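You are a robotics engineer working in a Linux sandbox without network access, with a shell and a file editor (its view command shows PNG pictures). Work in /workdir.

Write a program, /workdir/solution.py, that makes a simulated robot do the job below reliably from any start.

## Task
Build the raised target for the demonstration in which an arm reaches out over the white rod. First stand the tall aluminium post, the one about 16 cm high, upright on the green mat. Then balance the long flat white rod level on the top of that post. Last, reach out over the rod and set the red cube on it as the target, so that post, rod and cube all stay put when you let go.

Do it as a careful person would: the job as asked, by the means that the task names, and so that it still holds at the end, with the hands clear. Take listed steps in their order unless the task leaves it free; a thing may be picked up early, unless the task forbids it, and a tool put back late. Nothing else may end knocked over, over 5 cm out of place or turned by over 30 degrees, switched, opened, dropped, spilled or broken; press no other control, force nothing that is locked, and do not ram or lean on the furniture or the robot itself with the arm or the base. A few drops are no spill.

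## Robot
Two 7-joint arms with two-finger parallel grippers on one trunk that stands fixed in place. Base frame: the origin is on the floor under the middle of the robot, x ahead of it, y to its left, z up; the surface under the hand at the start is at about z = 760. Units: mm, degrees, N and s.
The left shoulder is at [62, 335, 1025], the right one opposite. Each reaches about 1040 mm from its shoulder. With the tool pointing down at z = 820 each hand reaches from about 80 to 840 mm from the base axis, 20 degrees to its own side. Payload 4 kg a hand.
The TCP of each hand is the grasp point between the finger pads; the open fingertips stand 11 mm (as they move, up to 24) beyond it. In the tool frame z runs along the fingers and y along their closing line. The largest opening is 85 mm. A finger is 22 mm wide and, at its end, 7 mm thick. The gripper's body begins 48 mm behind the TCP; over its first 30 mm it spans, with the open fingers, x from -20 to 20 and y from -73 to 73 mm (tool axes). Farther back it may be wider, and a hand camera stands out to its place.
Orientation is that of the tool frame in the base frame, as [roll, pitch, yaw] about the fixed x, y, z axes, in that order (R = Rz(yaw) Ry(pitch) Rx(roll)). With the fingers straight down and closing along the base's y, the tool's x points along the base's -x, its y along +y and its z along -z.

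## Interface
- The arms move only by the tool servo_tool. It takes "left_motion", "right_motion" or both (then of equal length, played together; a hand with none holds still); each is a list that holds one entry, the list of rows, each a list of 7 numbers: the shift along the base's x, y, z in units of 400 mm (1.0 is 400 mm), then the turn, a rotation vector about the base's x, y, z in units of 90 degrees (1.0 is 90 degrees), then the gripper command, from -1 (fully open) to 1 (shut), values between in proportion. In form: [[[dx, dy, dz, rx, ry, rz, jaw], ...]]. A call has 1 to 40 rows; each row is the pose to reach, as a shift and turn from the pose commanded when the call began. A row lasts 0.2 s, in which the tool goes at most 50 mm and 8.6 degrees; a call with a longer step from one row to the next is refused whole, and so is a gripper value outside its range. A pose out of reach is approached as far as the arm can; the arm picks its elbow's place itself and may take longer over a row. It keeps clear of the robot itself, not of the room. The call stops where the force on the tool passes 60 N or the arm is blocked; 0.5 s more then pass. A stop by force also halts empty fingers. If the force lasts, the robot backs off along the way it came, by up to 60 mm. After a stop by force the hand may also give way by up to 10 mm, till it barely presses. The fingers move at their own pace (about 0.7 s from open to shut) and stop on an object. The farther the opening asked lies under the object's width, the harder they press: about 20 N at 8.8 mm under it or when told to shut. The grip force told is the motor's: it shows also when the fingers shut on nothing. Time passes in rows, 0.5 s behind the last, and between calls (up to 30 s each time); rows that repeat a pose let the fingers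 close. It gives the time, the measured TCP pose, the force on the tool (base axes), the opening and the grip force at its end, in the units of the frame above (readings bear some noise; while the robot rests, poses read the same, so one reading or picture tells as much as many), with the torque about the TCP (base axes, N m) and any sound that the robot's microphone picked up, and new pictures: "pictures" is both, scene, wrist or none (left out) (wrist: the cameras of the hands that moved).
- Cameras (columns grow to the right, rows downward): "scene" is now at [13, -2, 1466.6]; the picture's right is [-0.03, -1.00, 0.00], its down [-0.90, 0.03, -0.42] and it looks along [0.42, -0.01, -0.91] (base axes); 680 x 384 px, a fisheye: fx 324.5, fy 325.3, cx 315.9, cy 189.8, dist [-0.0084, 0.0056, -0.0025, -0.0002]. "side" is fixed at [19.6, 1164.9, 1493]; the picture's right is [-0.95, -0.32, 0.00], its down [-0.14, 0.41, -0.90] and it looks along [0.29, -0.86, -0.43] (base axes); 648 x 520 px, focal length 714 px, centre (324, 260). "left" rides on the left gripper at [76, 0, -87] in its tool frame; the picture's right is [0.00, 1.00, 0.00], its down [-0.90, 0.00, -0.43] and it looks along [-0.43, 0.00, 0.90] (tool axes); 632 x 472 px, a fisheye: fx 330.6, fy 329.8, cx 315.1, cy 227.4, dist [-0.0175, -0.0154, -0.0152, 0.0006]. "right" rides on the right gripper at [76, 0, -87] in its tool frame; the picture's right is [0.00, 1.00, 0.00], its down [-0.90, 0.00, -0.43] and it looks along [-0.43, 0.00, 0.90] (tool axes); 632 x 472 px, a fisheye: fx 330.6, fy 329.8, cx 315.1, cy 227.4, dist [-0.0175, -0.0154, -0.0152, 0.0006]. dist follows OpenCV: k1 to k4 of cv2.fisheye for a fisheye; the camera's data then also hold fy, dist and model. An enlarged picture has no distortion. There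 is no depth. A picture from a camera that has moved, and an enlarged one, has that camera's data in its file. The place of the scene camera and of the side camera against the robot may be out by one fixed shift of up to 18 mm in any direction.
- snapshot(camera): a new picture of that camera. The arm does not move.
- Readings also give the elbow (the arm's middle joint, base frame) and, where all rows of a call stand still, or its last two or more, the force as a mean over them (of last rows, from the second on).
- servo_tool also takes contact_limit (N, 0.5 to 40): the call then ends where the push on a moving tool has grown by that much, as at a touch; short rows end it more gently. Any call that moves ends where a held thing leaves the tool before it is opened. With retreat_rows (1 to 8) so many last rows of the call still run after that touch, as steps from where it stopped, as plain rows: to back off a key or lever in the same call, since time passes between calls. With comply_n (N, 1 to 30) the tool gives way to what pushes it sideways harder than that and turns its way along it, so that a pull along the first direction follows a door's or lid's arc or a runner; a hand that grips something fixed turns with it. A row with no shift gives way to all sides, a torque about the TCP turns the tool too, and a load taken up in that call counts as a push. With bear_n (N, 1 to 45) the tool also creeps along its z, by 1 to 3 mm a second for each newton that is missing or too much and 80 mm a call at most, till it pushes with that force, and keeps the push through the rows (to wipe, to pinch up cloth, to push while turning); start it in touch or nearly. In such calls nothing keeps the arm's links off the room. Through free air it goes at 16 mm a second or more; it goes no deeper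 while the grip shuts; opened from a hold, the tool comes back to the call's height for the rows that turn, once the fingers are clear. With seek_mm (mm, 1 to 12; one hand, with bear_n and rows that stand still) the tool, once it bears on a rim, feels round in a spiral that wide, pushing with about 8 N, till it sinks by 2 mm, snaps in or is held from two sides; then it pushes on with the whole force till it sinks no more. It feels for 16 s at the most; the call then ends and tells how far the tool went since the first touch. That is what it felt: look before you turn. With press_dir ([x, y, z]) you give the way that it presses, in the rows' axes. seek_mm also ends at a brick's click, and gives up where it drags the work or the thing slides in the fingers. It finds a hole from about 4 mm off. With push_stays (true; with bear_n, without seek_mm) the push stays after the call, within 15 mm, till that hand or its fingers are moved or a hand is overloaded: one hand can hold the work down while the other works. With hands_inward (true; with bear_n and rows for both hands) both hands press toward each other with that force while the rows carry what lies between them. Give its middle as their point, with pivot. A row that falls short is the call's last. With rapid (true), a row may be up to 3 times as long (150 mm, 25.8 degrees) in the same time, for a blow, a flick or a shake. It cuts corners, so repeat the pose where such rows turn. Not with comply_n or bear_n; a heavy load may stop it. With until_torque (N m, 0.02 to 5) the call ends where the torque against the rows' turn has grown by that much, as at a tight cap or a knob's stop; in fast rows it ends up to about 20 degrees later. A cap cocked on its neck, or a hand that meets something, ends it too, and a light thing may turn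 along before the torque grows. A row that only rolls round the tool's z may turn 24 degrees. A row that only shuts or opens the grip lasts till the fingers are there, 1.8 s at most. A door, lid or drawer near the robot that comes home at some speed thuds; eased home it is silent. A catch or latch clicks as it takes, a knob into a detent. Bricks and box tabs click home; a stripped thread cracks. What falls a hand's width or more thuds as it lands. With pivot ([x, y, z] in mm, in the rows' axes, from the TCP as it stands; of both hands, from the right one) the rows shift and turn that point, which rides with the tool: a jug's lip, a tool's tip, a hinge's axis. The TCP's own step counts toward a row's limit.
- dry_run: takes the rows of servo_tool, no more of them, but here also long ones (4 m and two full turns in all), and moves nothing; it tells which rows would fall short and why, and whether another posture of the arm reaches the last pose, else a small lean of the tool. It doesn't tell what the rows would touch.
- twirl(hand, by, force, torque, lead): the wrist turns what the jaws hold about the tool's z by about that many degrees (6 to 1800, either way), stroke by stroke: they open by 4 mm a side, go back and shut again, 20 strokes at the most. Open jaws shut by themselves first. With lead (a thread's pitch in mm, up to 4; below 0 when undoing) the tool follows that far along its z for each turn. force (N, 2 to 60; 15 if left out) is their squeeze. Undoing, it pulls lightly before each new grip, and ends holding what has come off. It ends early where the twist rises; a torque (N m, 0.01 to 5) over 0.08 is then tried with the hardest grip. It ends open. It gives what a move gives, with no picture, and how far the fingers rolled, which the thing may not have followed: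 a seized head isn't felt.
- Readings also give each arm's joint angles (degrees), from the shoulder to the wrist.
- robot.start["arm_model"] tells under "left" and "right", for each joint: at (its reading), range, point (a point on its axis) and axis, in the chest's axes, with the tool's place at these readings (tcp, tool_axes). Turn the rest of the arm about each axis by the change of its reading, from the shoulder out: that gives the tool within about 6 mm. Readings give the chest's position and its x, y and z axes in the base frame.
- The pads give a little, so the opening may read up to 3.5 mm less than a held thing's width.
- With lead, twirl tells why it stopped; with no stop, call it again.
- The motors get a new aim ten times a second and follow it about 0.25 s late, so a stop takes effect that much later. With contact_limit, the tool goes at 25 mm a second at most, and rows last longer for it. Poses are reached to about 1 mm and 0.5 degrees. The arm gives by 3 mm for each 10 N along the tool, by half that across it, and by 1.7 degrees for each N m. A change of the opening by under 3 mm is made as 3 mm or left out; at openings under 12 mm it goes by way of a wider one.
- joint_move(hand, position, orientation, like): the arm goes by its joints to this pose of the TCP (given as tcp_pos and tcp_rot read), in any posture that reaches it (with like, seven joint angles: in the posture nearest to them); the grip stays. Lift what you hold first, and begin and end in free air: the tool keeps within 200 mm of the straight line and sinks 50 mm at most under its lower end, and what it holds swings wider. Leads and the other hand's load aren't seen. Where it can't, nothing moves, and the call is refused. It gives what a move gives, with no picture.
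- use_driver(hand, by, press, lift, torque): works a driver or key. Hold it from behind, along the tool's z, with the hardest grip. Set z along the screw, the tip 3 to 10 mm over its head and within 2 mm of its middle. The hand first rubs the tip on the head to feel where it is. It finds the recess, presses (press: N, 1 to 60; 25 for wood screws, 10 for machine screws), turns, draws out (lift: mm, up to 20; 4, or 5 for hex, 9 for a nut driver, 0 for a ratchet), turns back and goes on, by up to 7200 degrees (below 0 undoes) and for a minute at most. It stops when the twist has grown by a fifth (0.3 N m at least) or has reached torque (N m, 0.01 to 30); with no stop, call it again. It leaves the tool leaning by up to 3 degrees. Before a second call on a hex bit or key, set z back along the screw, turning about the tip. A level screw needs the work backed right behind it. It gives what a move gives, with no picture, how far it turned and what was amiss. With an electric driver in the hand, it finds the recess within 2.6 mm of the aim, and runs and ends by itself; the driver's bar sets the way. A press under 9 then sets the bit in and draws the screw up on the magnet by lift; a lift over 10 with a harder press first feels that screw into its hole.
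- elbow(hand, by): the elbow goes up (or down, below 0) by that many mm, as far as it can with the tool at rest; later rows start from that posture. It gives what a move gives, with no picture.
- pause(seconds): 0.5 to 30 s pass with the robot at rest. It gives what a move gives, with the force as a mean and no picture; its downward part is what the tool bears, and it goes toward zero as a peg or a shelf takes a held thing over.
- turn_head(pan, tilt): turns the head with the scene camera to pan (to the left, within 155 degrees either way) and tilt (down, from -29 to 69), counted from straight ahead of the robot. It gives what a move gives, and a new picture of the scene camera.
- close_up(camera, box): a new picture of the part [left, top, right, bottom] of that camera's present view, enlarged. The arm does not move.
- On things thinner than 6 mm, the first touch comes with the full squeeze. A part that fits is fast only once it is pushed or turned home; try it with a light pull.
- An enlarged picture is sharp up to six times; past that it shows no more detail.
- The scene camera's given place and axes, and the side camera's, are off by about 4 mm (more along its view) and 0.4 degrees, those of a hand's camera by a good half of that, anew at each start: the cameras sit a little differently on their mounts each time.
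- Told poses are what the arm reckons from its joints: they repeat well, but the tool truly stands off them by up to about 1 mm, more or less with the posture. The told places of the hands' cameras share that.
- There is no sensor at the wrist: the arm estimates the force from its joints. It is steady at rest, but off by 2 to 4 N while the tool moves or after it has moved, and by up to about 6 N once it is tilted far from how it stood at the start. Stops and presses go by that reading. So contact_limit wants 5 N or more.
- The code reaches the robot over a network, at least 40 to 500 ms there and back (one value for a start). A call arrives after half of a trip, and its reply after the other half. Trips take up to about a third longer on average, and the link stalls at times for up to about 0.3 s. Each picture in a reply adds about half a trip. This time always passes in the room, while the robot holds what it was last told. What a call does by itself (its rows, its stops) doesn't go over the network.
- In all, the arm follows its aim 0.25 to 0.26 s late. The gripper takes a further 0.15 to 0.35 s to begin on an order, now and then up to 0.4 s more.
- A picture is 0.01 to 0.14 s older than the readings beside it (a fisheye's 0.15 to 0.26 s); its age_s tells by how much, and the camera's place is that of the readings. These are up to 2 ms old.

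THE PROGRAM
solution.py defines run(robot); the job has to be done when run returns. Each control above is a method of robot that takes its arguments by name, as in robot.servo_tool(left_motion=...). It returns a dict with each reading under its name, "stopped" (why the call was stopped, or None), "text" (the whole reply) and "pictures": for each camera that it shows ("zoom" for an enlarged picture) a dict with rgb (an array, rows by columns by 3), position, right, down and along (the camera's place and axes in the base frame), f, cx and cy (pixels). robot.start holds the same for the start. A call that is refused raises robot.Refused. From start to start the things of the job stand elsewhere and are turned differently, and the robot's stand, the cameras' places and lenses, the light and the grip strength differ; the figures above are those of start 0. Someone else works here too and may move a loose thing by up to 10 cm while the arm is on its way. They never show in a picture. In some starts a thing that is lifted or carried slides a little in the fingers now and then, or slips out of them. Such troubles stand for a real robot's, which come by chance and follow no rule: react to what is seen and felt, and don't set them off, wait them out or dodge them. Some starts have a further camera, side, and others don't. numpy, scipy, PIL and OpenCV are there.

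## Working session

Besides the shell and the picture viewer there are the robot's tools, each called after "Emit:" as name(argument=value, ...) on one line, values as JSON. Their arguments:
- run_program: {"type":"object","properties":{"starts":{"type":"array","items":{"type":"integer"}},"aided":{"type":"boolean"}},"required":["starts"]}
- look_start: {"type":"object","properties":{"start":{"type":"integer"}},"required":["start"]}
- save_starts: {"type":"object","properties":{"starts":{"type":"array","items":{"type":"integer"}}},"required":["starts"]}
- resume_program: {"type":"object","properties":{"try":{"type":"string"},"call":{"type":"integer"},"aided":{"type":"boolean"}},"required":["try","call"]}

Start 0 reads:
clock: 0.0
left_tcp_pos: [452.6, 80.4, 1082.7]
left_tcp_rot: [180.0, 0.1, 180.0]
left_contact_force: [0.0, 0.0, 0.0]
left_torque: [0.0, 0.0, 0.0]
left_gripper_width: 85.2
left_grip_force: 0.0
left_joint angles: [18.7, 22.7, -21.4, 72.9, 8.1, 85.8, 140.8]
left_elbow: [213.8, 284.1, 1414.1]
right_tcp_pos: [445.3, -312.3, 1099.0]
right_tcp_rot: [180.0, 0.1, 179.8]
right_contact_force: [0.0, 0.0, 0.0]
right_torque: [0.0, 0.0, 0.0]
right_gripper_width: 85.2
right_grip_force: 0.1
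right_joint angles: [-48.6, 29.1, -83.2, 84.2, 29.0, 91.7, 147.2]
right_elbow: [183.0, -487.0, 1395.1]
chest position: [0.1, 0.1, 1024.6]
chest axes: [[1.0, -0.0002, 0.0], [0.0002, 1.0, 0.0], [0.0, 0.0, 1.0]]
head pan, tilt: [-1.7, 64.9]
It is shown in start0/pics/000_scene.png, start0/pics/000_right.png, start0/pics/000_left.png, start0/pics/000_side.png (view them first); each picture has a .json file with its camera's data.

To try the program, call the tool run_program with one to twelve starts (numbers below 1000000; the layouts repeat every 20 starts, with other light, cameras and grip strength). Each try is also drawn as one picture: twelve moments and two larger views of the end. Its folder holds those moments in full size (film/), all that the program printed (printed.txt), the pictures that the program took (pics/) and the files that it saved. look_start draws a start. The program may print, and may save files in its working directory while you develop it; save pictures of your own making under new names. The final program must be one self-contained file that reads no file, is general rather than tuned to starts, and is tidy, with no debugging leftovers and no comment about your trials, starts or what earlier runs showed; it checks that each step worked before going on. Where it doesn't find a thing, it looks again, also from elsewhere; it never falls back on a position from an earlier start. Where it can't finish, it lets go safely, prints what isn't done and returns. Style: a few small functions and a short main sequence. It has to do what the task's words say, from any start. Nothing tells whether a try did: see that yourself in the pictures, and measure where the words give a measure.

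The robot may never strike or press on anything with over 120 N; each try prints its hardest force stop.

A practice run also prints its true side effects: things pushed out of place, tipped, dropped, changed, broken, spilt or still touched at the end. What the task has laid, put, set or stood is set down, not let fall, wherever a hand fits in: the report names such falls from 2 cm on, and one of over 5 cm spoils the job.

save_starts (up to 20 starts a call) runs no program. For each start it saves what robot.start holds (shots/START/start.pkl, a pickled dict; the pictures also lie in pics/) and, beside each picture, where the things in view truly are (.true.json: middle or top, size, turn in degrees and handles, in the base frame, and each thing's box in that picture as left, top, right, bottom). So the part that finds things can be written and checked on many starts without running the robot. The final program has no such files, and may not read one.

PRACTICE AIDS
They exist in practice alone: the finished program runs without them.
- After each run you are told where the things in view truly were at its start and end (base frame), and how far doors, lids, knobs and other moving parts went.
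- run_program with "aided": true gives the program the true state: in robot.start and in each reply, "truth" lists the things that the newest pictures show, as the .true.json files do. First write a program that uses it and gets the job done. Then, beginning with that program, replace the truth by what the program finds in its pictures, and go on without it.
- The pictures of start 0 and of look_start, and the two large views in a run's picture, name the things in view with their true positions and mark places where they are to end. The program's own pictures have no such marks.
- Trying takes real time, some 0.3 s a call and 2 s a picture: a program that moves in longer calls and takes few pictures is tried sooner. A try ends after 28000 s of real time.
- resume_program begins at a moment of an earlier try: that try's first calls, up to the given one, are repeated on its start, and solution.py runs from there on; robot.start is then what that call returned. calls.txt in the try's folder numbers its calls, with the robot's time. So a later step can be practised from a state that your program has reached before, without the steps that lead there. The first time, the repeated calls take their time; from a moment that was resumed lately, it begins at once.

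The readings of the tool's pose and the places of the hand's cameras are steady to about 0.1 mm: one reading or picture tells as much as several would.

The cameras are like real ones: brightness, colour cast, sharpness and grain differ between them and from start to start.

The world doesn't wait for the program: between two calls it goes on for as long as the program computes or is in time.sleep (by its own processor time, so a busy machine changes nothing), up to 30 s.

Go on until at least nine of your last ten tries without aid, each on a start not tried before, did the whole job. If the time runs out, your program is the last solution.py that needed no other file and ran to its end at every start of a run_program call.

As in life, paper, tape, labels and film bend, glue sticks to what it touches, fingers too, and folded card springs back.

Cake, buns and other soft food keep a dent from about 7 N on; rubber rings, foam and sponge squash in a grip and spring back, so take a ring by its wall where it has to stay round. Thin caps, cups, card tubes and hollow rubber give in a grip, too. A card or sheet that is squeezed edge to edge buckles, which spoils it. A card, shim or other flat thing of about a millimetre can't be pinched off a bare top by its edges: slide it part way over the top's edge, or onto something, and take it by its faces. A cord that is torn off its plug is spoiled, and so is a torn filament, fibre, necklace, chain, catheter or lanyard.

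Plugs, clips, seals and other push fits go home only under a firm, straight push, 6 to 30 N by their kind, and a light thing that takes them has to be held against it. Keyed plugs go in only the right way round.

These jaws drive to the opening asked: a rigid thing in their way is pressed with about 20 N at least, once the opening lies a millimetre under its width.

```bash
cd /workdir; ls -laR . | head -60; for f in start0/pics/*.json; do echo $f; cat $f; echo; done; nproc; free -g; python3 -c "import cv2, numpy, scipy; print(cv2.__version__, numpy.__version__, scipy.__version__)"; pip list 2>/dev/null
```

```text
.:
total 16
drwxr-xr-x  4 agent agent 4096 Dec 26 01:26 .
drwxr-xr-x 22 root  root  4096 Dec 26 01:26 ..
drwxr-xr-x  2 agent agent 4096 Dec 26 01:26 pics
drwxr-xr-x  3 agent agent 4096 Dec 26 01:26 start0

./pics:
total 8
drwxr-xr-x 2 agent agent 4096 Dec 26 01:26 .
drwxr-xr-x 4 agent agent 4096 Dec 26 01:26 ..

./start0:
total 12
drwxr-xr-x 3 agent agent 4096 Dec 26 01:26 .
drwxr-xr-x 4 agent agent 4096 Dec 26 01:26 ..
drwxr-xr-x 2 agent agent 4096 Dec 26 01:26 pics

./start0/pics:
total 1740
drwxr-xr-x 2 agent agent   4096 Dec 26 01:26 .
drwxr-xr-x 3 agent agent   4096 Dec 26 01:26 ..
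-rw-r--r-- 1 agent agent    270 Jan  1  1970 000_left.json
-rw-r--r-- 1 agent agent 471224 Jan  1  1970 000_left.png
-rw-r--r-- 1 agent agent    273 Jan  1  1970 000_right.json
-rw-r--r-- 1 agent agent 474553 Jan  1  1970 000_right.png
-rw-r--r-- 1 agent agent    272 Jan  1  1970 000_scene.json
-rw-r--r-- 1 agent agent 321326 Jan  1  1970 000_scene.png
-rw-r--r-- 1 agent agent    196 Jan  1  1970 000_side.json
-rw-r--r-- 1 agent agent 479517 Jan  1  1970 000_side.png
start0/pics/000_left.json
{"position": [376.8, 80.4, 1170.0], "right": [0.0017, 1.0, 0.0002], "down": [0.9019, -0.0016, 0.4319], "along": [0.4319, -0.0006, -0.9019], "f": 330.6, "cx": 315.1, "cy": 227.4, "fy": 329.8, "dist": [-0.0175, -0.0154, -0.0152, 0.0006], "model": "fisheye", "age_s": 0.21}
start0/pics/000_right.json
{"position": [369.6, -311.6, 1185.4], "right": [0.0044, 1.0, 0.0008], "down": [0.9015, -0.0044, 0.4327], "along": [0.4327, -0.0012, -0.9015], "f": 330.6, "cx": 315.1, "cy": 227.4, "fy": 329.8, "dist": [-0.0175, -0.0154, -0.0152, 0.0006], "model": "fisheye", "age_s": 0.251}
start0/pics/000_scene.json
{"position": [13.0, -2.0, 1466.6], "right": [-0.0292, -0.9996, 0.0], "down": [-0.9048, 0.0264, -0.425], "along": [0.4248, -0.0124, -0.9052], "f": 324.5, "cx": 315.9, "cy": 189.8, "fy": 325.3, "dist": [-0.0084, 0.0056, -0.0025, -0.0002], "model": "fisheye", "age_s": 0.218}
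start0/pics/000_side.json
{"position": [19.6, 1164.9, 1493.0], "right": [-0.9481, -0.3179, 0.0], "down": [-0.1373, 0.4096, -0.9019], "along": [0.2867, -0.8551, -0.432], "f": 714.3, "cx": 324.0, "cy": 260.0, "age_s": 0.036}
2
               total        used        free      shared  buff/cache   available
Mem:               3           0           3           0           0           3
Swap:              0           0           0
4.12.0 2.3.5 1.16.1
```

View /workdir/start0/pics/000_scene.png

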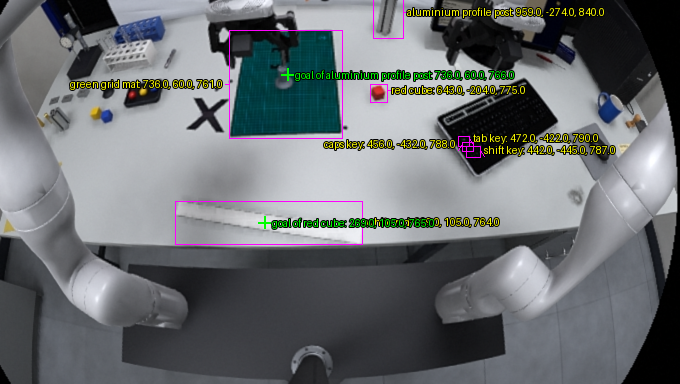

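View /workdir/start0/pics/000_right.png

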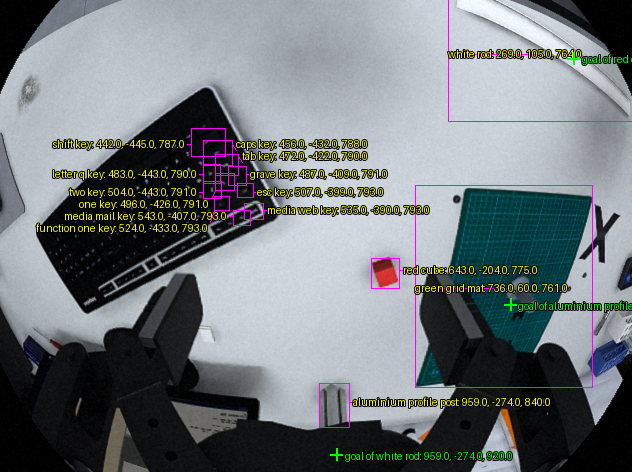

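View /workdir/start0/pics/000_left.png

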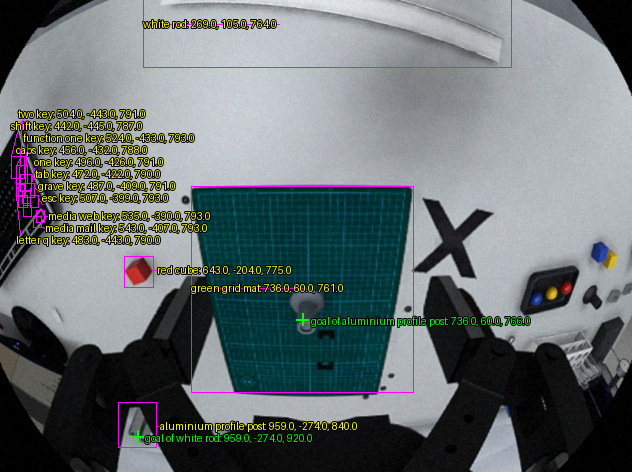

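View /workdir/start0/pics/000_side.png

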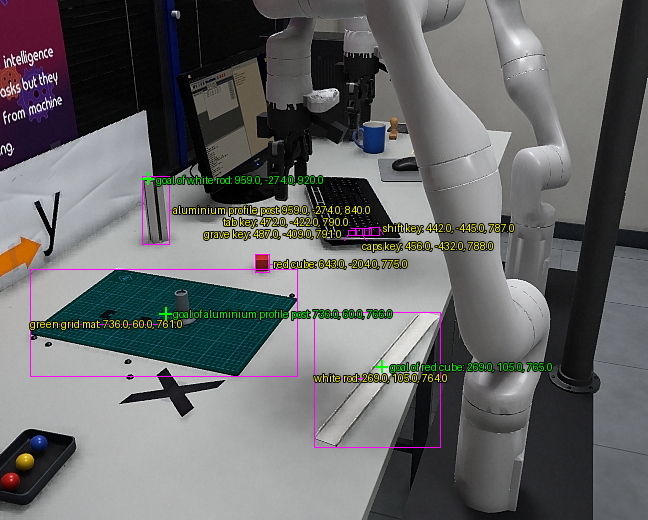

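Emit:
save_starts(starts=[0,1,2,3,4,5,6,7,8,9,10,11,12,13,14,15,16,17,18,19])

```text
shots/0: start.pkl, pics/000_scene.true.json, pics/000_right.true.json, pics/000_left.true.json, pics/000_side.true.json
shots/1: start.pkl, pics/000_scene.true.json, pics/000_right.true.json, pics/000_left.true.json, pics/000_side.true.json
shots/2: start.pkl, pics/000_scene.true.json, pics/000_right.true.json, pics/000_left.true.json, pics/000_side.true.json
shots/3: start.pkl, pics/000_scene.true.json, pics/000_right.true.json, pics/000_left.true.json, pics/000_side.true.json
shots/4: start.pkl, pics/000_scene.true.json, pics/000_right.true.json, pics/000_left.true.json, pics/000_side.true.json
shots/5: start.pkl, pics/000_scene.true.json, pics/000_right.true.json, pics/000_left.true.json, pics/000_side.true.json
shots/6: start.pkl, pics/000_scene.true.json, pics/000_right.true.json, pics/000_left.true.json, pics/000_side.true.json
shots/7: start.pkl, pics/000_scene.true.json, pics/000_right.true.json, pics/000_left.true.json, pics/000_side.true.json
shots/8: start.pkl, pics/000_scene.true.json, pics/000_right.true.json, pics/000_left.true.json, pics/000_side.true.json
shots/9: start.pkl, pics/000_scene.true.json, pics/000_right.true.json, pics/000_left.true.json, pics/000_side.true.json
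shots/10: start.pkl, pics/000_scene.true.json, pics/000_right.true.json, pics/000_left.true.json, pics/000_side.true.json
shots/11: start.pkl, pics/000_scene.true.json, pics/000_right.true.json, pics/000_left.true.json, pics/000_side.true.json
shots/12: start.pkl, pics/000_scene.true.json, pics/000_right.true.json, pics/000_left.true.json, pics/000_side.true.json
shots/13: start.pkl, pics/000_scene.true.json, pics/000_right.true.json, pics/000_left.true.json, pics/000_side.true.json
shots/14: start.pkl, pics/000_scene.true.json, pics/000_right.true.json, pics/000_left.true.json, pics/000_side.true.json
shots/15: start.pkl, pics/000_scene.true.json, pics/000_right.true.json, pics/000_left.true.json, pics/000_side.true.json
shots/16: start.pkl, pics/000_scene.true.json, pics/000_right.true.json, pics/000_left.true.json, pics/000_side.true.json
shots/17: start.pkl, pics/000_scene.true.json, pics/000_right.true.json, pics/000_left.true.json, pics/000_side.true.json
shots/18: start.pkl, pics/000_scene.true.json, pics/000_right.true.json, pics/000_left.true.json, pics/000_side.true.json
shots/19: start.pkl, pics/000_scene.true.json, pics/000_right.true.json, pics/000_left.true.json, pics/000_side.true.json
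```

```bash
cd /workdir; ls -R shots/0 shots/1; cat shots/0/pics/000_scene.true.json; echo; python3 -c "
import pickle
s=pickle.load(open('shots/0/start.pkl','rb'))
for k,v in s.items():
    if k=='pictures':
        for c,p in v.items(): print(c,{a:(b.shape if a=='rgb' else b) for a,b in p.items()})
    else: print(k,':',v)
"
```

```text
shots/0:
pics
start.pkl

shots/0/pics:
000_left.json
000_left.png
000_left.true.json
000_right.json
000_right.png
000_right.true.json
000_scene.json
000_scene.png
000_scene.true.json
000_side.json
000_side.png
000_side.true.json

shots/1:
pics
start.pkl

shots/1/pics:
000_left.json
000_left.png
000_left.true.json
000_right.json
000_right.png
000_right.true.json
000_scene.json
000_scene.png
000_scene.true.json
000_side.json
000_side.png
000_side.true.json
{"time_s": 0.0, "things": [{"name": "aluminium profile post", "centre": [959.0, -274.0, 840.0], "size": [40.0, 40.0, 160.0], "yaw": -131.0, "tilt": 0, "foot_top_z": [760.0, 920.0], "box": [373, -11, 403, 38]}, {"name": "green grid mat", "centre": [736.0, 60.0, 761.0], "size": [302.0, 450.0, 3.0], "yaw": -90.0, "tilt": 0, "foot_top_z": [760.0, 763.0], "box": [229, 30, 342, 138]}, {"name": "white rod", "centre": [269.0, 105.0, 764.0], "size": [454.0, 40.0, 8.0], "yaw": -100.0, "tilt": 0, "foot_top_z": [760.0, 768.0], "box": [175, 201, 362, 244]}, {"name": "aluminium post top", "top": [959.0, -274.0, 920.0], "size": [36.0, 36.0], "yaw": -133.0}, {"name": "red cube", "centre": [643.0, -204.0, 775.0], "size": [30.0, 30.0, 30.0], "yaw": 111.0, "tilt": 0, "foot_top_z": [760.0, 790.0], "box": [370, 84, 387, 102]}, {"name": "esc key", "centre": [507.0, -399.0, 793.0], "handles": [[506.0, -399.0, 796.0]], "moves": "slides", "axis": [0.07, 0.04, -1.0], "now": -0.0, "shut_open": [0.0, 3.0]}, {"name":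 "grave key", "centre": [487.0, -409.0, 791.0], "handles": [[487.0, -409.0, 794.0]], "moves": "slides", "axis": [0.07, 0.04, -1.0], "now": -0.0, "shut_open": [0.0, 3.0]}, {"name": "media web key", "centre": [535.0, -390.0, 793.0], "handles": [[535.0, -390.0, 794.0]], "moves": "slides", "axis": [0.07, 0.04, -1.0], "now": -0.0, "shut_open": [0.0, 1.0]}, {"name": "tab key", "centre": [472.0, -422.0, 790.0], "handles": [[472.0, -422.0, 793.0]], "moves": "slides", "axis": [0.07, 0.04, -1.0], "now": -0.0, "shut_open": [0.0, 3.0], "box": [458, 136, 469, 146]}, {"name": "one key", "centre": [496.0, -426.0, 791.0], "handles": [[495.0, -426.0, 794.0]], "moves": "slides", "axis": [0.07, 0.04, -1.0], "now": -0.0, "shut_open": [0.0, 3.0]}, {"name": "caps key", "centre": [456.0, -432.0, 788.0], "handles": [[456.0, -433.0, 791.0]], "moves": "slides", "axis": [0.07, 0.04, -1.0], "now": -0.0, "shut_open": [0.0, 3.0], "box": [462, 142, 473, 151]}, {"name": "media mail key", "centre": [543.0, -407.0, 793.0], "handles": [[543.0, -407.0, 794.0]], "moves": "slides", "axis": [0.07, 0.04, -1.0], "now": -0.0, "shut_open": [0.0, 1.0]}, {"name": "letter q key", "centre": [483.0, -443.0, 790.0], "handles": [[483.0, -443.0, 793.0]], "moves": "slides", "axis": [0.07, 0.04, -1.0], "now": -0.0, "shut_open": [0.0, 3.0]}, {"name": "function one key", "centre": [524.0, -433.0, 793.0], "handles": [[523.0, -433.0, 796.0]], "moves": "slides", "axis": [0.07, 0.04, -1.0], "now": -0.0, "shut_open": [0.0, 3.0]}, {"name": "shift key", "centre": [442.0, -445.0, 787.0], "handles": [[441.0, -445.0, 790.0]], "moves": "slides", "axis": [0.07, 0.04, -1.0], "now": -0.0, "shut_open": [0.0, 3.0], "box": [466, 146, 480, 157]}, {"name": "two key", "centre": [504.0, -443.0, 791.0], "handles": [[504.0, -443.0, 794.0]], "moves":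 "slides", "axis": [0.07, 0.04, -1.0], "now": -0.0, "shut_open": [0.0, 3.0]}]}
stopped : None
text : clock: 0.0
left_tcp_pos: [452.6, 80.4, 1082.7]
left_tcp_rot: [180.0, 0.1, 180.0]
left_contact_force: [0.0, 0.0, 0.0]
left_torque: [0.0, 0.0, 0.0]
left_gripper_width: 85.2
left_grip_force: 0.0
left_joint angles: [18.7, 22.7, -21.4, 72.9, 8.1, 85.8, 140.8]
left_elbow: [213.8, 284.1, 1414.1]
right_tcp_pos: [445.3, -312.3, 1099.0]
right_tcp_rot: [180.0, 0.1, 179.8]
right_contact_force: [0.0, 0.0, 0.0]
right_torque: [0.0, 0.0, 0.0]
right_gripper_width: 85.2
right_grip_force: 0.1
right_joint angles: [-48.6, 29.1, -83.2, 84.2, 29.0, 91.7, 147.2]
right_elbow: [183.0, -487.0, 1395.1]
chest position: [0.1, 0.1, 1024.6]
chest axes: [[1.0, -0.0002, 0.0], [0.0002, 1.0, 0.0], [0.0, 0.0, 1.0]]
head pan, tilt: [-1.7, 64.9]
clock : 0.0
left_tcp_pos : [452.6, 80.4, 1082.7]
left_tcp_rot : [180.0, 0.1, 180.0]
left_contact_force : [0.0, 0.0, 0.0]
left_torque : [0.0, 0.0, 0.0]
left_gripper_width : 85.2
left_grip_force : 0.0
left_joint angles : [18.7, 22.7, -21.4, 72.9, 8.1, 85.8, 140.8]
left_elbow : [213.8, 284.1, 1414.1]
right_tcp_pos : [445.3, -312.3, 1099.0]
right_tcp_rot : [180.0, 0.1, 179.8]
right_contact_force : [0.0, 0.0, 0.0]
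right_torque : [0.0, 0.0, 0.0]
right_gripper_width : 85.2
right_grip_force : 0.1
right_joint angles : [-48.6, 29.1, -83.2, 84.2, 29.0, 91.7, 147.2]
right_elbow : [183.0, -487.0, 1395.1]
chest position : [0.1, 0.1, 1024.6]
chest axes : [[1.0, -0.0002, 0.0], [0.0002, 1.0, 0.0], [0.0, 0.0, 1.0]]
head pan, tilt : [-1.7, 64.9]
scene {'position': array([  13. ,   -2. , 1466.6]), 'right': array([-0.0292, -0.9996,  0.    ]), 'down': array([-0.9048,  0.0264, -0.425 ]), 'along': array([ 0.4248, -0.0124, -0.9052]), 'f': 324.5, 'cx': 315.9, 'cy': 189.8, 'fy': 325.3, 'dist': array([-0.0084,  0.0056, -0.0025, -0.0002]), 'model': 'fisheye', 'age_s': 0.218, 'rgb': (384, 680, 3)}
right {'position': array([ 369.6, -311.6, 1185.4]), 'right': array([4.4e-03, 1.0e+00, 8.0e-04]), 'down': array([ 0.9015, -0.0044,  0.4327]), 'along': array([ 0.4327, -0.0012, -0.9015]), 'f': 330.6, 'cx': 315.1, 'cy': 227.4, 'fy': 329.8, 'dist': array([-0.0175, -0.0154, -0.0152,  0.0006]), 'model': 'fisheye', 'age_s': 0.251, 'rgb': (472, 632, 3)}
left {'position': array([ 376.8,   80.4, 1170. ]), 'right': array([1.7e-03, 1.0e+00, 2.0e-04]), 'down': array([ 0.9019, -0.0016,  0.4319]), 'along': array([ 4.319e-01, -6.000e-04, -9.019e-01]), 'f': 330.6, 'cx': 315.1, 'cy': 227.4, 'fy': 329.8, 'dist': array([-0.0175, -0.0154, -0.0152,  0.0006]), 'model': 'fisheye', 'age_s': 0.21, 'rgb': (472, 632, 3)}
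side {'position': array([  19.6, 1164.9, 1493. ]), 'right': array([-0.9481, -0.3179,  0.    ]), 'down': array([-0.1373,  0.4096, -0.9019]), 'along': array([ 0.2867, -0.8551, -0.432 ]), 'f': 714.3, 'cx': 324.0, 'cy': 260.0, 'age_s': 0.036, 'rgb': (520, 648, 3)}
arm_model : {'left': {'at': [18.73, 22.71, -21.44, 72.89, 8.15, 85.8, 140.78], 'range': [[-175.0, 175.0], [-126.0, 126.0], [-175.0, 175.0], [2.0, 145.0], [-175.0, 175.0], [-117.0, 117.0], [-175.0, 175.0]], 'point': [[60.0, 330.0, -128.4], [61.7, 335.1, 0.0], [140.7, 315.0, 194.1], [213.7, 284.0, 389.0], [370.8, 147.6, 374.9], [452.5, 80.6, 367.3], [452.6, 80.4, 199.8]], 'axis': [[0.0, 0.0, -1.0], [0.3212, 0.947, 0.0], [0.3657, -0.124, 0.9224], [0.6182, 0.7732, -0.1411], [0.7726, -0.6308, -0.0721], [0.6325, 0.7746, 0.0003], [0.0011, -0.0005, -1.0]], 'slides': [False, False, False, False, False, False, False], 'tcp': [452.7, 80.3, 57.8], 'tool_axes': [[-1.0, 0.0002, -0.0011], [0.0002, 1.0, -0.0005], [0.0011, -0.0005, -1.0]]}, 'right': {'at': [-48.59, 29.13, -83.23, 84.16, 28.97, 91.75, 147.18], 'range': [[-175.0, 175.0], [-126.0, 126.0], [-175.0, 175.0], [2.0, 145.0], [-175.0, 175.0], [-117.0, 117.0], [-175.0, 175.0]], 'point': [[60.0, -330.0, -128.4], [56.0, -333.6, 0.0], [118.9, -414.6, 183.8], [183.6, -486.7, 370.6], [355.9, -369.7, 380.4], [444.9, -312.4, 383.7], [445.1, -312.2, 216.3]], 'axis': [[0.0, 0.0, 1.0], [0.75, 0.6614, 0.0], [-0.322, 0.3651, -0.8735], [-0.4853, 0.7286, 0.4834], [-0.8415, -0.5394, -0.0318], [-0.5396, 0.8419, -0.0008], [-0.0016, -0.0001, 1.0]], 'slides': [False, False, False, False, False, False, False], 'tcp': [445.3, -312.2, 74.2], 'tool_axes': [[-1.0, 0.0028, -0.0016], [0.0028, 1.0, 0.0001], [0.0016, 0.0001, -1.0]]}}
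```

```bash
cd /workdir; mkdir -p dev; cat > dev/summ.py <<'E'
import pickle,json,glob,sys
import numpy as np
for s in sorted(int(p.split('/')[1]) for p in glob.glob('shots/*')):
    st=pickle.load(open(f'shots/{s}/start.pkl','rb'))
    T={}
    for f in glob.glob(f'shots/{s}/pics/*.true.json'):
        for t in json.load(open(f))['things']:
            T[t['name']]=t
    print('---',s,list(st['pictures']),st['left_tcp_pos'],st['right_tcp_pos'],st['head pan, tilt'],st['chest position'],st['pictures']['scene']['position'])
    for n,t in T.items():
        if 'key' in n: continue
        print('   ',n,t.get('centre',t.get('top')),t.get('size'),t.get('yaw'),t.get('tilt'),t.get('foot_top_z'))
E
python3 dev/summ.py
python3 -c "
import pickle,cv2,numpy as np
for cam in ['scene','side','left','right']:
  ims=[]
  for s in range(20):
    st=pickle.load(open(f'shots/{s}/start.pkl','rb'))
    if cam in st['pictures']:
        im=st['pictures'][cam]['rgb'][:,:,::-1].copy(); cv2.putText(im,str(s),(10,30),0,1,(0,0,255),2); ims.append(im)
  print(cam,[i.shape for i in ims])
  H=max(i.shape[0] for i in ims);W=max(i.shape[1] for i in ims)
  ims=[cv2.copyMakeBorder(i,0,H-i.shape[0],0,W-i.shape[1],0) for i in ims]
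  while len(ims)%6: ims.append(ims[0]*0)
  for k in range(0,len(ims),6):
    cv2.imwrite(f'dev/m_{cam}_{k//6}.png',np.vstack([np.hstack(ims[k+2*r:k+2*r+2]) for r in range(3)]))
"
```

```text
--- 0 ['scene', 'right', 'left', 'side'] [452.6, 80.4, 1082.7] [445.3, -312.3, 1099.0] [-1.7, 64.9] [0.1, 0.1, 1024.6] [  13.    -2.  1466.6]
    aluminium profile post [959.0, -274.0, 840.0] [40.0, 40.0, 160.0] -131.0 0 [760.0, 920.0]
    green grid mat [736.0, 60.0, 761.0] [302.0, 450.0, 3.0] -90.0 0 [760.0, 763.0]
    white rod [269.0, 105.0, 764.0] [454.0, 40.0, 8.0] -100.0 0 [760.0, 768.0]
    aluminium post top [959.0, -274.0, 920.0] [36.0, 36.0] -133.0 None None
    red cube [643.0, -204.0, 775.0] [30.0, 30.0, 30.0] 111.0 0 [760.0, 790.0]
--- 1 ['scene', 'right', 'left', 'side'] [433.6, 153.5, 1062.2] [423.3, -180.0, 1144.3] [-0.5, 42.8] [0.0, 0.0, 1024.9] [ 4.1200e+01 -9.0000e-01  1.4989e+03]
    aluminium profile post [800.0, -184.0, 840.0] [40.0, 40.0, 160.0] 87.0 0 [760.0, 920.0]
    green grid mat [736.0, 110.0, 761.0] [302.0, 450.0, 3.0] -90.0 0 [760.0, 763.0]
    white rod [259.0, -6.0, 764.0] [454.0, 40.0, 8.0] -79.0 0 [760.0, 768.0]
    aluminium post top [800.0, -184.0, 920.0] [36.0, 36.0] 85.0 None None
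    red cube [671.0, -74.0, 775.0] [30.0, 30.0, 30.0] 65.0 0 [760.0, 790.0]
    grey ball stand [699.0, 117.0, 794.0] [52.0, 52.0, 62.0] -90.0 0 [763.0, 825.0]
    paper letter x [598.0, 337.0, 762.0] [122.0, 140.0, 4.0] -90.0 0 [759.0, 764.0]
--- 2 ['scene', 'right', 'left', 'side'] [346.3, 147.9, 1161.4] [417.2, -194.1, 1154.3] [30.6, 54.7] [0.2, 0.0, 1024.9] [  16.    42.5 1480.1]
    aluminium profile post [607.0, -179.0, 840.0] [40.0, 40.0, 160.0] 157.0 0 [760.0, 920.0]
    green grid mat [736.0, 160.0, 761.0] [302.0, 450.0, 3.0] -90.0 0 [760.0, 763.0]
    white rod [361.0, 151.0, 764.0] [454.0, 40.0, 8.0] 59.0 0 [760.0, 768.0]
    aluminium post top [607.0, -179.0, 920.0] [36.0, 36.0] 155.0 None None
    red cube [666.0, -19.0, 775.0] [30.0, 30.0, 30.0] -1.0 0 [760.0, 790.0]
--- 3 ['scene', 'right', 'left', 'side'] [427.9, 167.5, 1077.3] [416.6, -195.3, 1087.1] [21.3, 37.9] [0.1, 0.1, 1024.9] [  38.6   36.9 1507.4]
    aluminium profile post [1000.0, -65.0, 840.0] [40.0, 40.0, 160.0] -87.0 0 [760.0, 920.0]
    green grid mat [736.0, 160.0, 761.0] [302.0, 450.0, 3.0] -90.0 0 [760.0, 763.0]
    white rod [311.0, 196.0, 764.0] [454.0, 40.0, 8.0] -81.0 0 [760.0, 768.0]
    aluminium post top [1000.0, -65.0, 920.0] [36.0, 36.0] -89.0 None None
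    red cube [691.0, -180.0, 775.0] [30.0, 30.0, 30.0] 126.0 0 [760.0, 790.0]
--- 4 ['scene', 'right', 'left', 'side'] [454.0, 71.1, 1068.2] [375.8, -265.2, 1121.8] [17.3, 59.2] [0.1, 0.0, 1024.7] [  17.9   23.1 1473.7]
    aluminium profile post [666.0, -275.0, 840.0] [40.0, 40.0, 160.0] -62.0 0 [760.0, 920.0]
    green grid mat [736.0, 60.0, 761.0] [302.0, 450.0, 3.0] -90.0 0 [760.0, 763.0]
    white rod [439.0, -152.0, 764.0] [454.0, 40.0, 8.0] -3.0 0 [760.0, 768.0]
    aluminium post top [666.0, -275.0, 920.0] [36.0, 36.0] -64.0 None None
    red cube [579.0, -240.0, 775.0] [30.0, 30.0, 30.0] -87.0 0 [760.0, 790.0]
    grey ball stand [699.0, 67.0, 794.0] [52.0, 52.0, 62.0] -90.0 0 [763.0, 825.0]
--- 5 ['scene', 'right', 'left', 'side'] [414.2, 199.8, 1163.6] [407.0, -214.0, 1154.9] [15.2, 46.6] [0.0, 0.1, 1024.9] [  34.    24.5 1492.7]
    aluminium profile post [823.0, -190.0, 840.0] [40.0, 40.0, 160.0] 75.0 0 [760.0, 920.0]
    green grid mat [736.0, 110.0, 761.0] [302.0, 450.0, 3.0] -90.0 0 [760.0, 763.0]
    white rod [297.0, 193.0, 764.0] [454.0, 40.0, 8.0] -98.0 0 [760.0, 768.0]
    aluminium post top [823.0, -190.0, 920.0] [36.0, 36.0] 73.0 None None
    red cube [597.0, -173.0, 775.0] [30.0, 30.0, 30.0] 114.0 0 [760.0, 790.0]
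--- 6 ['scene', 'right', 'left', 'side'] [436.2, 144.6, 1071.6] [392.4, -240.4, 1110.9] [-25.7, 35.6] [-0.1, 0.1, 1024.9] [  37.2  -44.8 1511.5]
    aluminium profile post [947.0, -118.0, 840.0] [40.0, 40.0, 160.0] 83.0 0 [760.0, 920.0]
    green grid mat [736.0, 110.0, 761.0] [302.0, 450.0, 3.0] -90.0 0 [760.0, 763.0]
    white rod [473.0, -104.0, 764.0] [454.0, 40.0, 8.0] -178.0 0 [760.0, 768.0]
    aluminium post top [947.0, -118.0, 920.0] [36.0, 36.0] 81.0 None None
    red cube [489.0, -201.0, 775.0] [30.0, 30.0, 30.0] 44.0 0 [760.0, 790.0]
--- 7 ['scene', 'right', 'left', 'side'] [355.3, 123.8, 1165.4] [402.3, -221.5, 1128.9] [20.6, 32.9] [-0.1, -0.0, 1024.6] [  42.6   37.  1516.5]
    aluminium profile post [815.0, -242.0, 840.0] [40.0, 40.0, 160.0] 133.0 0 [760.0, 920.0]
    green grid mat [843.0, 66.0, 761.0] [302.0, 450.0, 3.0] 95.0 0 [760.0, 763.0]
    white rod [430.0, 90.0, 764.0] [454.0, 40.0, 8.0] -81.0 0 [760.0, 768.0]
    aluminium post top [815.0, -242.0, 920.0] [36.0, 36.0] 131.0 None None
    red cube [491.0, -245.0, 775.0] [30.0, 30.0, 30.0] -24.0 0 [760.0, 790.0]
--- 8 ['scene', 'right', 'left', 'side'] [424.4, 177.2, 1074.1] [353.0, -129.3, 1159.9] [-20.9, 40.5] [0.1, 0.1, 1024.7] [  36.7  -35.5 1502.9]
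    aluminium profile post [962.0, -81.0, 840.0] [40.0, 40.0, 160.0] -48.0 0 [760.0, 920.0]
    green grid mat [736.0, 110.0, 761.0] [302.0, 450.0, 3.0] -90.0 0 [760.0, 763.0]
    white rod [426.0, 86.0, 764.0] [454.0, 40.0, 8.0] -86.0 0 [760.0, 768.0]
    aluminium post top [962.0, -81.0, 920.0] [36.0, 36.0] -50.0 None None
    red cube [678.0, -90.0, 775.0] [30.0, 30.0, 30.0] -25.0 0 [760.0, 790.0]
    paper letter x [598.0, 337.0, 762.0] [122.0, 140.0, 4.0] -90.0 0 [759.0, 764.0]
    grey ball stand [699.0, 117.0, 794.0] [52.0, 52.0, 62.0] -90.0 0 [763.0, 825.0]
--- 9 ['scene', 'right', 'left', 'side'] [401.3, 224.3, 1122.8] [438.4, -138.8, 1106.8] [24.7, 41.4] [0.0, -0.1, 1024.8] [  33.5   41.2 1501.3]
    aluminium profile post [711.0, -72.0, 840.0] [40.0, 40.0, 160.0] 23.0 0 [760.0, 920.0]
    green grid mat [736.0, 160.0, 761.0] [302.0, 450.0, 3.0] -90.0 0 [760.0, 763.0]
    white rod [406.0, 142.0, 764.0] [454.0, 40.0, 8.0] 81.0 0 [760.0, 768.0]
    aluminium post top [711.0, -72.0, 920.0] [36.0, 36.0] 21.0 None None
    red cube [588.0, -137.0, 775.0] [30.0, 30.0, 30.0] 23.0 0 [760.0, 790.0]
--- 10 ['scene', 'right', 'left', 'side'] [424.9, 175.7, 1106.2] [420.7, -186.2, 1069.0] [-18.4, 40.3] [0.1, -0.1, 1024.8] [  38.4  -31.4 1503.2]
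    aluminium profile post [1008.0, -29.0, 840.0] [40.0, 40.0, 160.0] -21.0 0 [760.0, 920.0]
    green grid mat [736.0, 160.0, 761.0] [302.0, 450.0, 3.0] -90.0 0 [760.0, 763.0]
    white rod [369.0, 105.0, 764.0] [454.0, 40.0, 8.0] 108.0 0 [760.0, 768.0]
    aluminium post top [1008.0, -29.0, 920.0] [36.0, 36.0] -23.0 None None
    red cube [701.0, -201.0, 775.0] [30.0, 30.0, 30.0] 129.0 0 [760.0, 790.0]
--- 11 ['scene', 'right', 'left', 'side'] [539.9, 61.9, 1090.1] [434.8, -325.8, 1115.5] [-36.1, 46.1] [0.1, -0.1, 1024.7] [  19.8  -55.2 1493.5]
    aluminium profile post [607.0, -228.0, 840.0] [40.0, 40.0, 160.0] 105.0 0 [760.0, 920.0]
    green grid mat [736.0, 60.0, 761.0] [302.0, 450.0, 3.0] -90.0 0 [760.0, 763.0]
    white rod [420.0, -149.0, 764.0] [454.0, 40.0, 8.0] 3.0 0 [760.0, 768.0]
    aluminium post top [607.0, -228.0, 920.0] [36.0, 36.0] 103.0 None None
    red cube [690.0, -290.0, 775.0] [30.0, 30.0, 30.0] 101.0 0 [760.0, 790.0]
    grey ball stand [699.0, 67.0, 794.0] [52.0, 52.0, 62.0] -90.0 0 [763.0, 825.0]
--- 12 ['scene', 'right', 'left', 'side'] [495.3, 223.5, 1059.3] [425.7, -173.5, 1142.7] [-3.2, 57.7] [-0.1, -0.0, 1024.8] [  23.3   -4.5 1475.8]
    aluminium profile post [733.0, -80.0, 840.0] [40.0, 40.0, 160.0] -58.0 0 [760.0, 920.0]
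    green grid mat [786.0, 110.0, 761.0] [302.0, 450.0, 3.0] -90.0 0 [760.0, 763.0]
    white rod [502.0, 57.0, 764.0] [454.0, 40.0, 8.0] -92.0 0 [760.0, 768.0]
    aluminium post top [733.0, -80.0, 920.0] [36.0, 36.0] -60.0 None None
    red cube [716.0, -226.0, 775.0] [30.0, 30.0, 30.0] -56.0 0 [760.0, 790.0]
    paper letter x [648.0, 337.0, 762.0] [122.0, 140.0, 4.0] -90.0 0 [759.0, 764.0]
    grey ball stand [749.0, 117.0, 794.0] [52.0, 52.0, 62.0] -90.0 0 [763.0, 825.0]
--- 13 ['scene', 'right', 'left', 'side'] [367.8, 80.0, 1155.5] [400.7, -225.6, 1155.9] [-19.7, 46.0] [0.0, 0.1, 1024.9] [  32.3  -31.5 1493.5]
    aluminium profile post [902.0, -140.0, 840.0] [40.0, 40.0, 160.0] -126.0 0 [760.0, 920.0]
    green grid mat [736.0, 160.0, 761.0] [302.0, 450.0, 3.0] -90.0 0 [760.0, 763.0]
    white rod [432.0, -159.0, 764.0] [454.0, 40.0, 8.0] -180.0 0 [760.0, 768.0]
    aluminium post top [902.0, -140.0, 920.0] [36.0, 36.0] -128.0 None None
    red cube [725.0, -182.0, 775.0] [30.0, 30.0, 30.0] 16.0 0 [760.0, 790.0]
--- 14 ['scene', 'right', 'left', 'side'] [440.1, 133.6, 1074.5] [397.6, -230.1, 1137.9] [-0.9, 63.3] [-0.1, 0.1, 1024.8] [ 1.5500e+01 -1.1000e+00  1.4685e+03]
    aluminium profile post [633.0, -143.0, 840.0] [40.0, 40.0, 160.0] 66.0 0 [760.0, 920.0]
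    green grid mat [786.0, 60.0, 761.0] [302.0, 450.0, 3.0] -90.0 0 [760.0, 763.0]
    white rod [410.0, -60.0, 764.0] [454.0, 40.0, 8.0] 89.0 0 [760.0, 768.0]
    aluminium post top [633.0, -143.0, 920.0] [36.0, 36.0] 64.0 None None
    red cube [743.0, -137.0, 775.0] [30.0, 30.0, 30.0] 19.0 0 [760.0, 790.0]
    paper letter x [648.0, 287.0, 762.0] [122.0, 140.0, 4.0] -90.0 0 [759.0, 764.0]
    grey ball stand [749.0, 67.0, 794.0] [52.0, 52.0, 62.0] -90.0 0 [763.0, 825.0]
--- 15 ['scene', 'right', 'left', 'side'] [347.5, 142.7, 1158.3] [439.1, -136.3, 1068.4] [3.2, 67.8] [0.1, -0.1, 1024.8] [   8.3    3.6 1463.1]
    aluminium profile post [832.0, -75.0, 840.0] [40.0, 40.0, 160.0] 40.0 0 [760.0, 920.0]
    green grid mat [747.0, 139.0, 761.0] [302.0, 450.0, 3.0] 84.0 0 [760.0, 763.0]
    white rod [388.0, 213.0, 764.0] [454.0, 40.0, 8.0] 81.0 0 [760.0, 768.0]
    aluminium post top [832.0, -75.0, 920.0] [36.0, 36.0] 38.0 None None
    red cube [547.0, -194.0, 775.0] [30.0, 30.0, 30.0] 169.0 0 [760.0, 790.0]
--- 16 ['scene', 'right', 'left', 'side'] [419.4, 188.2, 1138.8] [430.6, -160.9, 1093.4] [14.3, 57.1] [-0.1, 0.0, 1025.0] [  21.9   19.9 1476.7]
    aluminium profile post [948.0, -195.0, 840.0] [40.0, 40.0, 160.0] -28.0 0 [760.0, 920.0]
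    green grid mat [786.0, 110.0, 761.0] [302.0, 450.0, 3.0] -90.0 0 [760.0, 763.0]
    white rod [364.0, 186.0, 764.0] [454.0, 40.0, 8.0] 102.0 0 [760.0, 768.0]
    aluminium post top [948.0, -195.0, 920.0] [36.0, 36.0] -30.0 None None
    red cube [578.0, -86.0, 775.0] [30.0, 30.0, 30.0] -114.0 0 [760.0, 790.0]
--- 17 ['scene', 'right', 'left', 'side'] [348.4, 143.2, 1165.3] [390.3, -243.4, 1124.5] [-2.9, 64.2] [0.2, 0.1, 1024.7] [  13.9   -3.6 1467.2]
    aluminium profile post [917.0, -246.0, 840.0] [40.0, 40.0, 160.0] -163.0 0 [760.0, 920.0]
    green grid mat [786.0, 110.0, 761.0] [302.0, 450.0, 3.0] -90.0 0 [760.0, 763.0]
    white rod [329.0, 38.0, 764.0] [454.0, 40.0, 8.0] 88.0 0 [760.0, 768.0]
    aluminium post top [917.0, -246.0, 920.0] [36.0, 36.0] -165.0 None None
    red cube [540.0, -77.0, 775.0] [30.0, 30.0, 30.0] -94.0 0 [760.0, 790.0]
--- 18 ['scene', 'right', 'left', 'side'] [429.5, 163.3, 1089.4] [479.8, -255.9, 1057.0] [10.0, 52.1] [0.0, 0.0, 1024.8] [  29.5   15.  1483.9]
    aluminium profile post [669.0, -188.0, 840.0] [40.0, 40.0, 160.0] -29.0 0 [760.0, 920.0]
    green grid mat [736.0, 160.0, 761.0] [302.0, 450.0, 3.0] -90.0 0 [760.0, 763.0]
    white rod [301.0, 194.0, 764.0] [454.0, 40.0, 8.0] -91.0 0 [760.0, 768.0]
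    aluminium post top [669.0, -188.0, 920.0] [36.0, 36.0] -31.0 None None
    red cube [497.0, -192.0, 775.0] [30.0, 30.0, 30.0] -153.0 0 [760.0, 790.0]
--- 19 ['scene', 'right', 'left', 'side'] [431.8, 158.3, 1062.2] [403.8, -220.5, 1130.1] [18.1, 58.9] [0.0, -0.1, 1024.7] [  17.9   24.3 1474.1]
    aluminium profile post [927.0, -245.0, 840.0] [40.0, 40.0, 160.0] 21.0 0 [760.0, 920.0]
    green grid mat [786.0, 110.0, 761.0] [302.0, 450.0, 3.0] -90.0 0 [760.0, 763.0]
    white rod [466.0, 67.0, 764.0] [454.0, 40.0, 8.0] -84.0 0 [760.0, 768.0]
    aluminium post top [927.0, -245.0, 920.0] [36.0, 36.0] 19.0 None None
    red cube [713.0, -259.0, 775.0] [30.0, 30.0, 30.0] 63.0 0 [760.0, 790.0]
scene [(384, 680, 3), (384, 680, 3), (384, 680, 3), (384, 680, 3), (384, 680, 3), (384, 680, 3), (384, 680, 3), (384, 680, 3), (384, 680, 3), (384, 680, 3), (384, 680, 3), (384, 680, 3), (384, 680, 3), (384, 680, 3), (384, 680, 3), (384, 680, 3), (384, 680, 3), (384, 680, 3), (384, 680, 3), (384, 680, 3)]
side [(520, 648, 3), (520, 648, 3), (520, 648, 3), (520, 648, 3), (520, 648, 3), (520, 648, 3), (520, 648, 3), (520, 648, 3), (520, 648, 3), (520, 648, 3), (520, 648, 3), (520, 648, 3), (520, 648, 3), (520, 648, 3), (520, 648, 3), (520, 648, 3), (520, 648, 3), (520, 648, 3), (520, 648, 3), (520, 648, 3)]
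left [(472, 632, 3), (472, 632, 3), (472, 632, 3), (472, 632, 3), (472, 632, 3), (472, 632, 3), (472, 632, 3), (472, 632, 3), (472, 632, 3), (472, 632, 3), (472, 632, 3), (472, 632, 3), (472, 632, 3), (472, 632, 3), (472, 632, 3), (472, 632, 3), (472, 632, 3), (472, 632, 3), (472, 632, 3), (472, 632, 3)]
right [(472, 632, 3), (472, 632, 3), (472, 632, 3), (472, 632, 3), (472, 632, 3), (472, 632, 3), (472, 632, 3), (472, 632, 3), (472, 632, 3), (472, 632, 3), (472, 632, 3), (472, 632, 3), (472, 632, 3), (472, 632, 3), (472, 632, 3), (472, 632, 3), (472, 632, 3), (472, 632, 3), (472, 632, 3), (472, 632, 3)]
```

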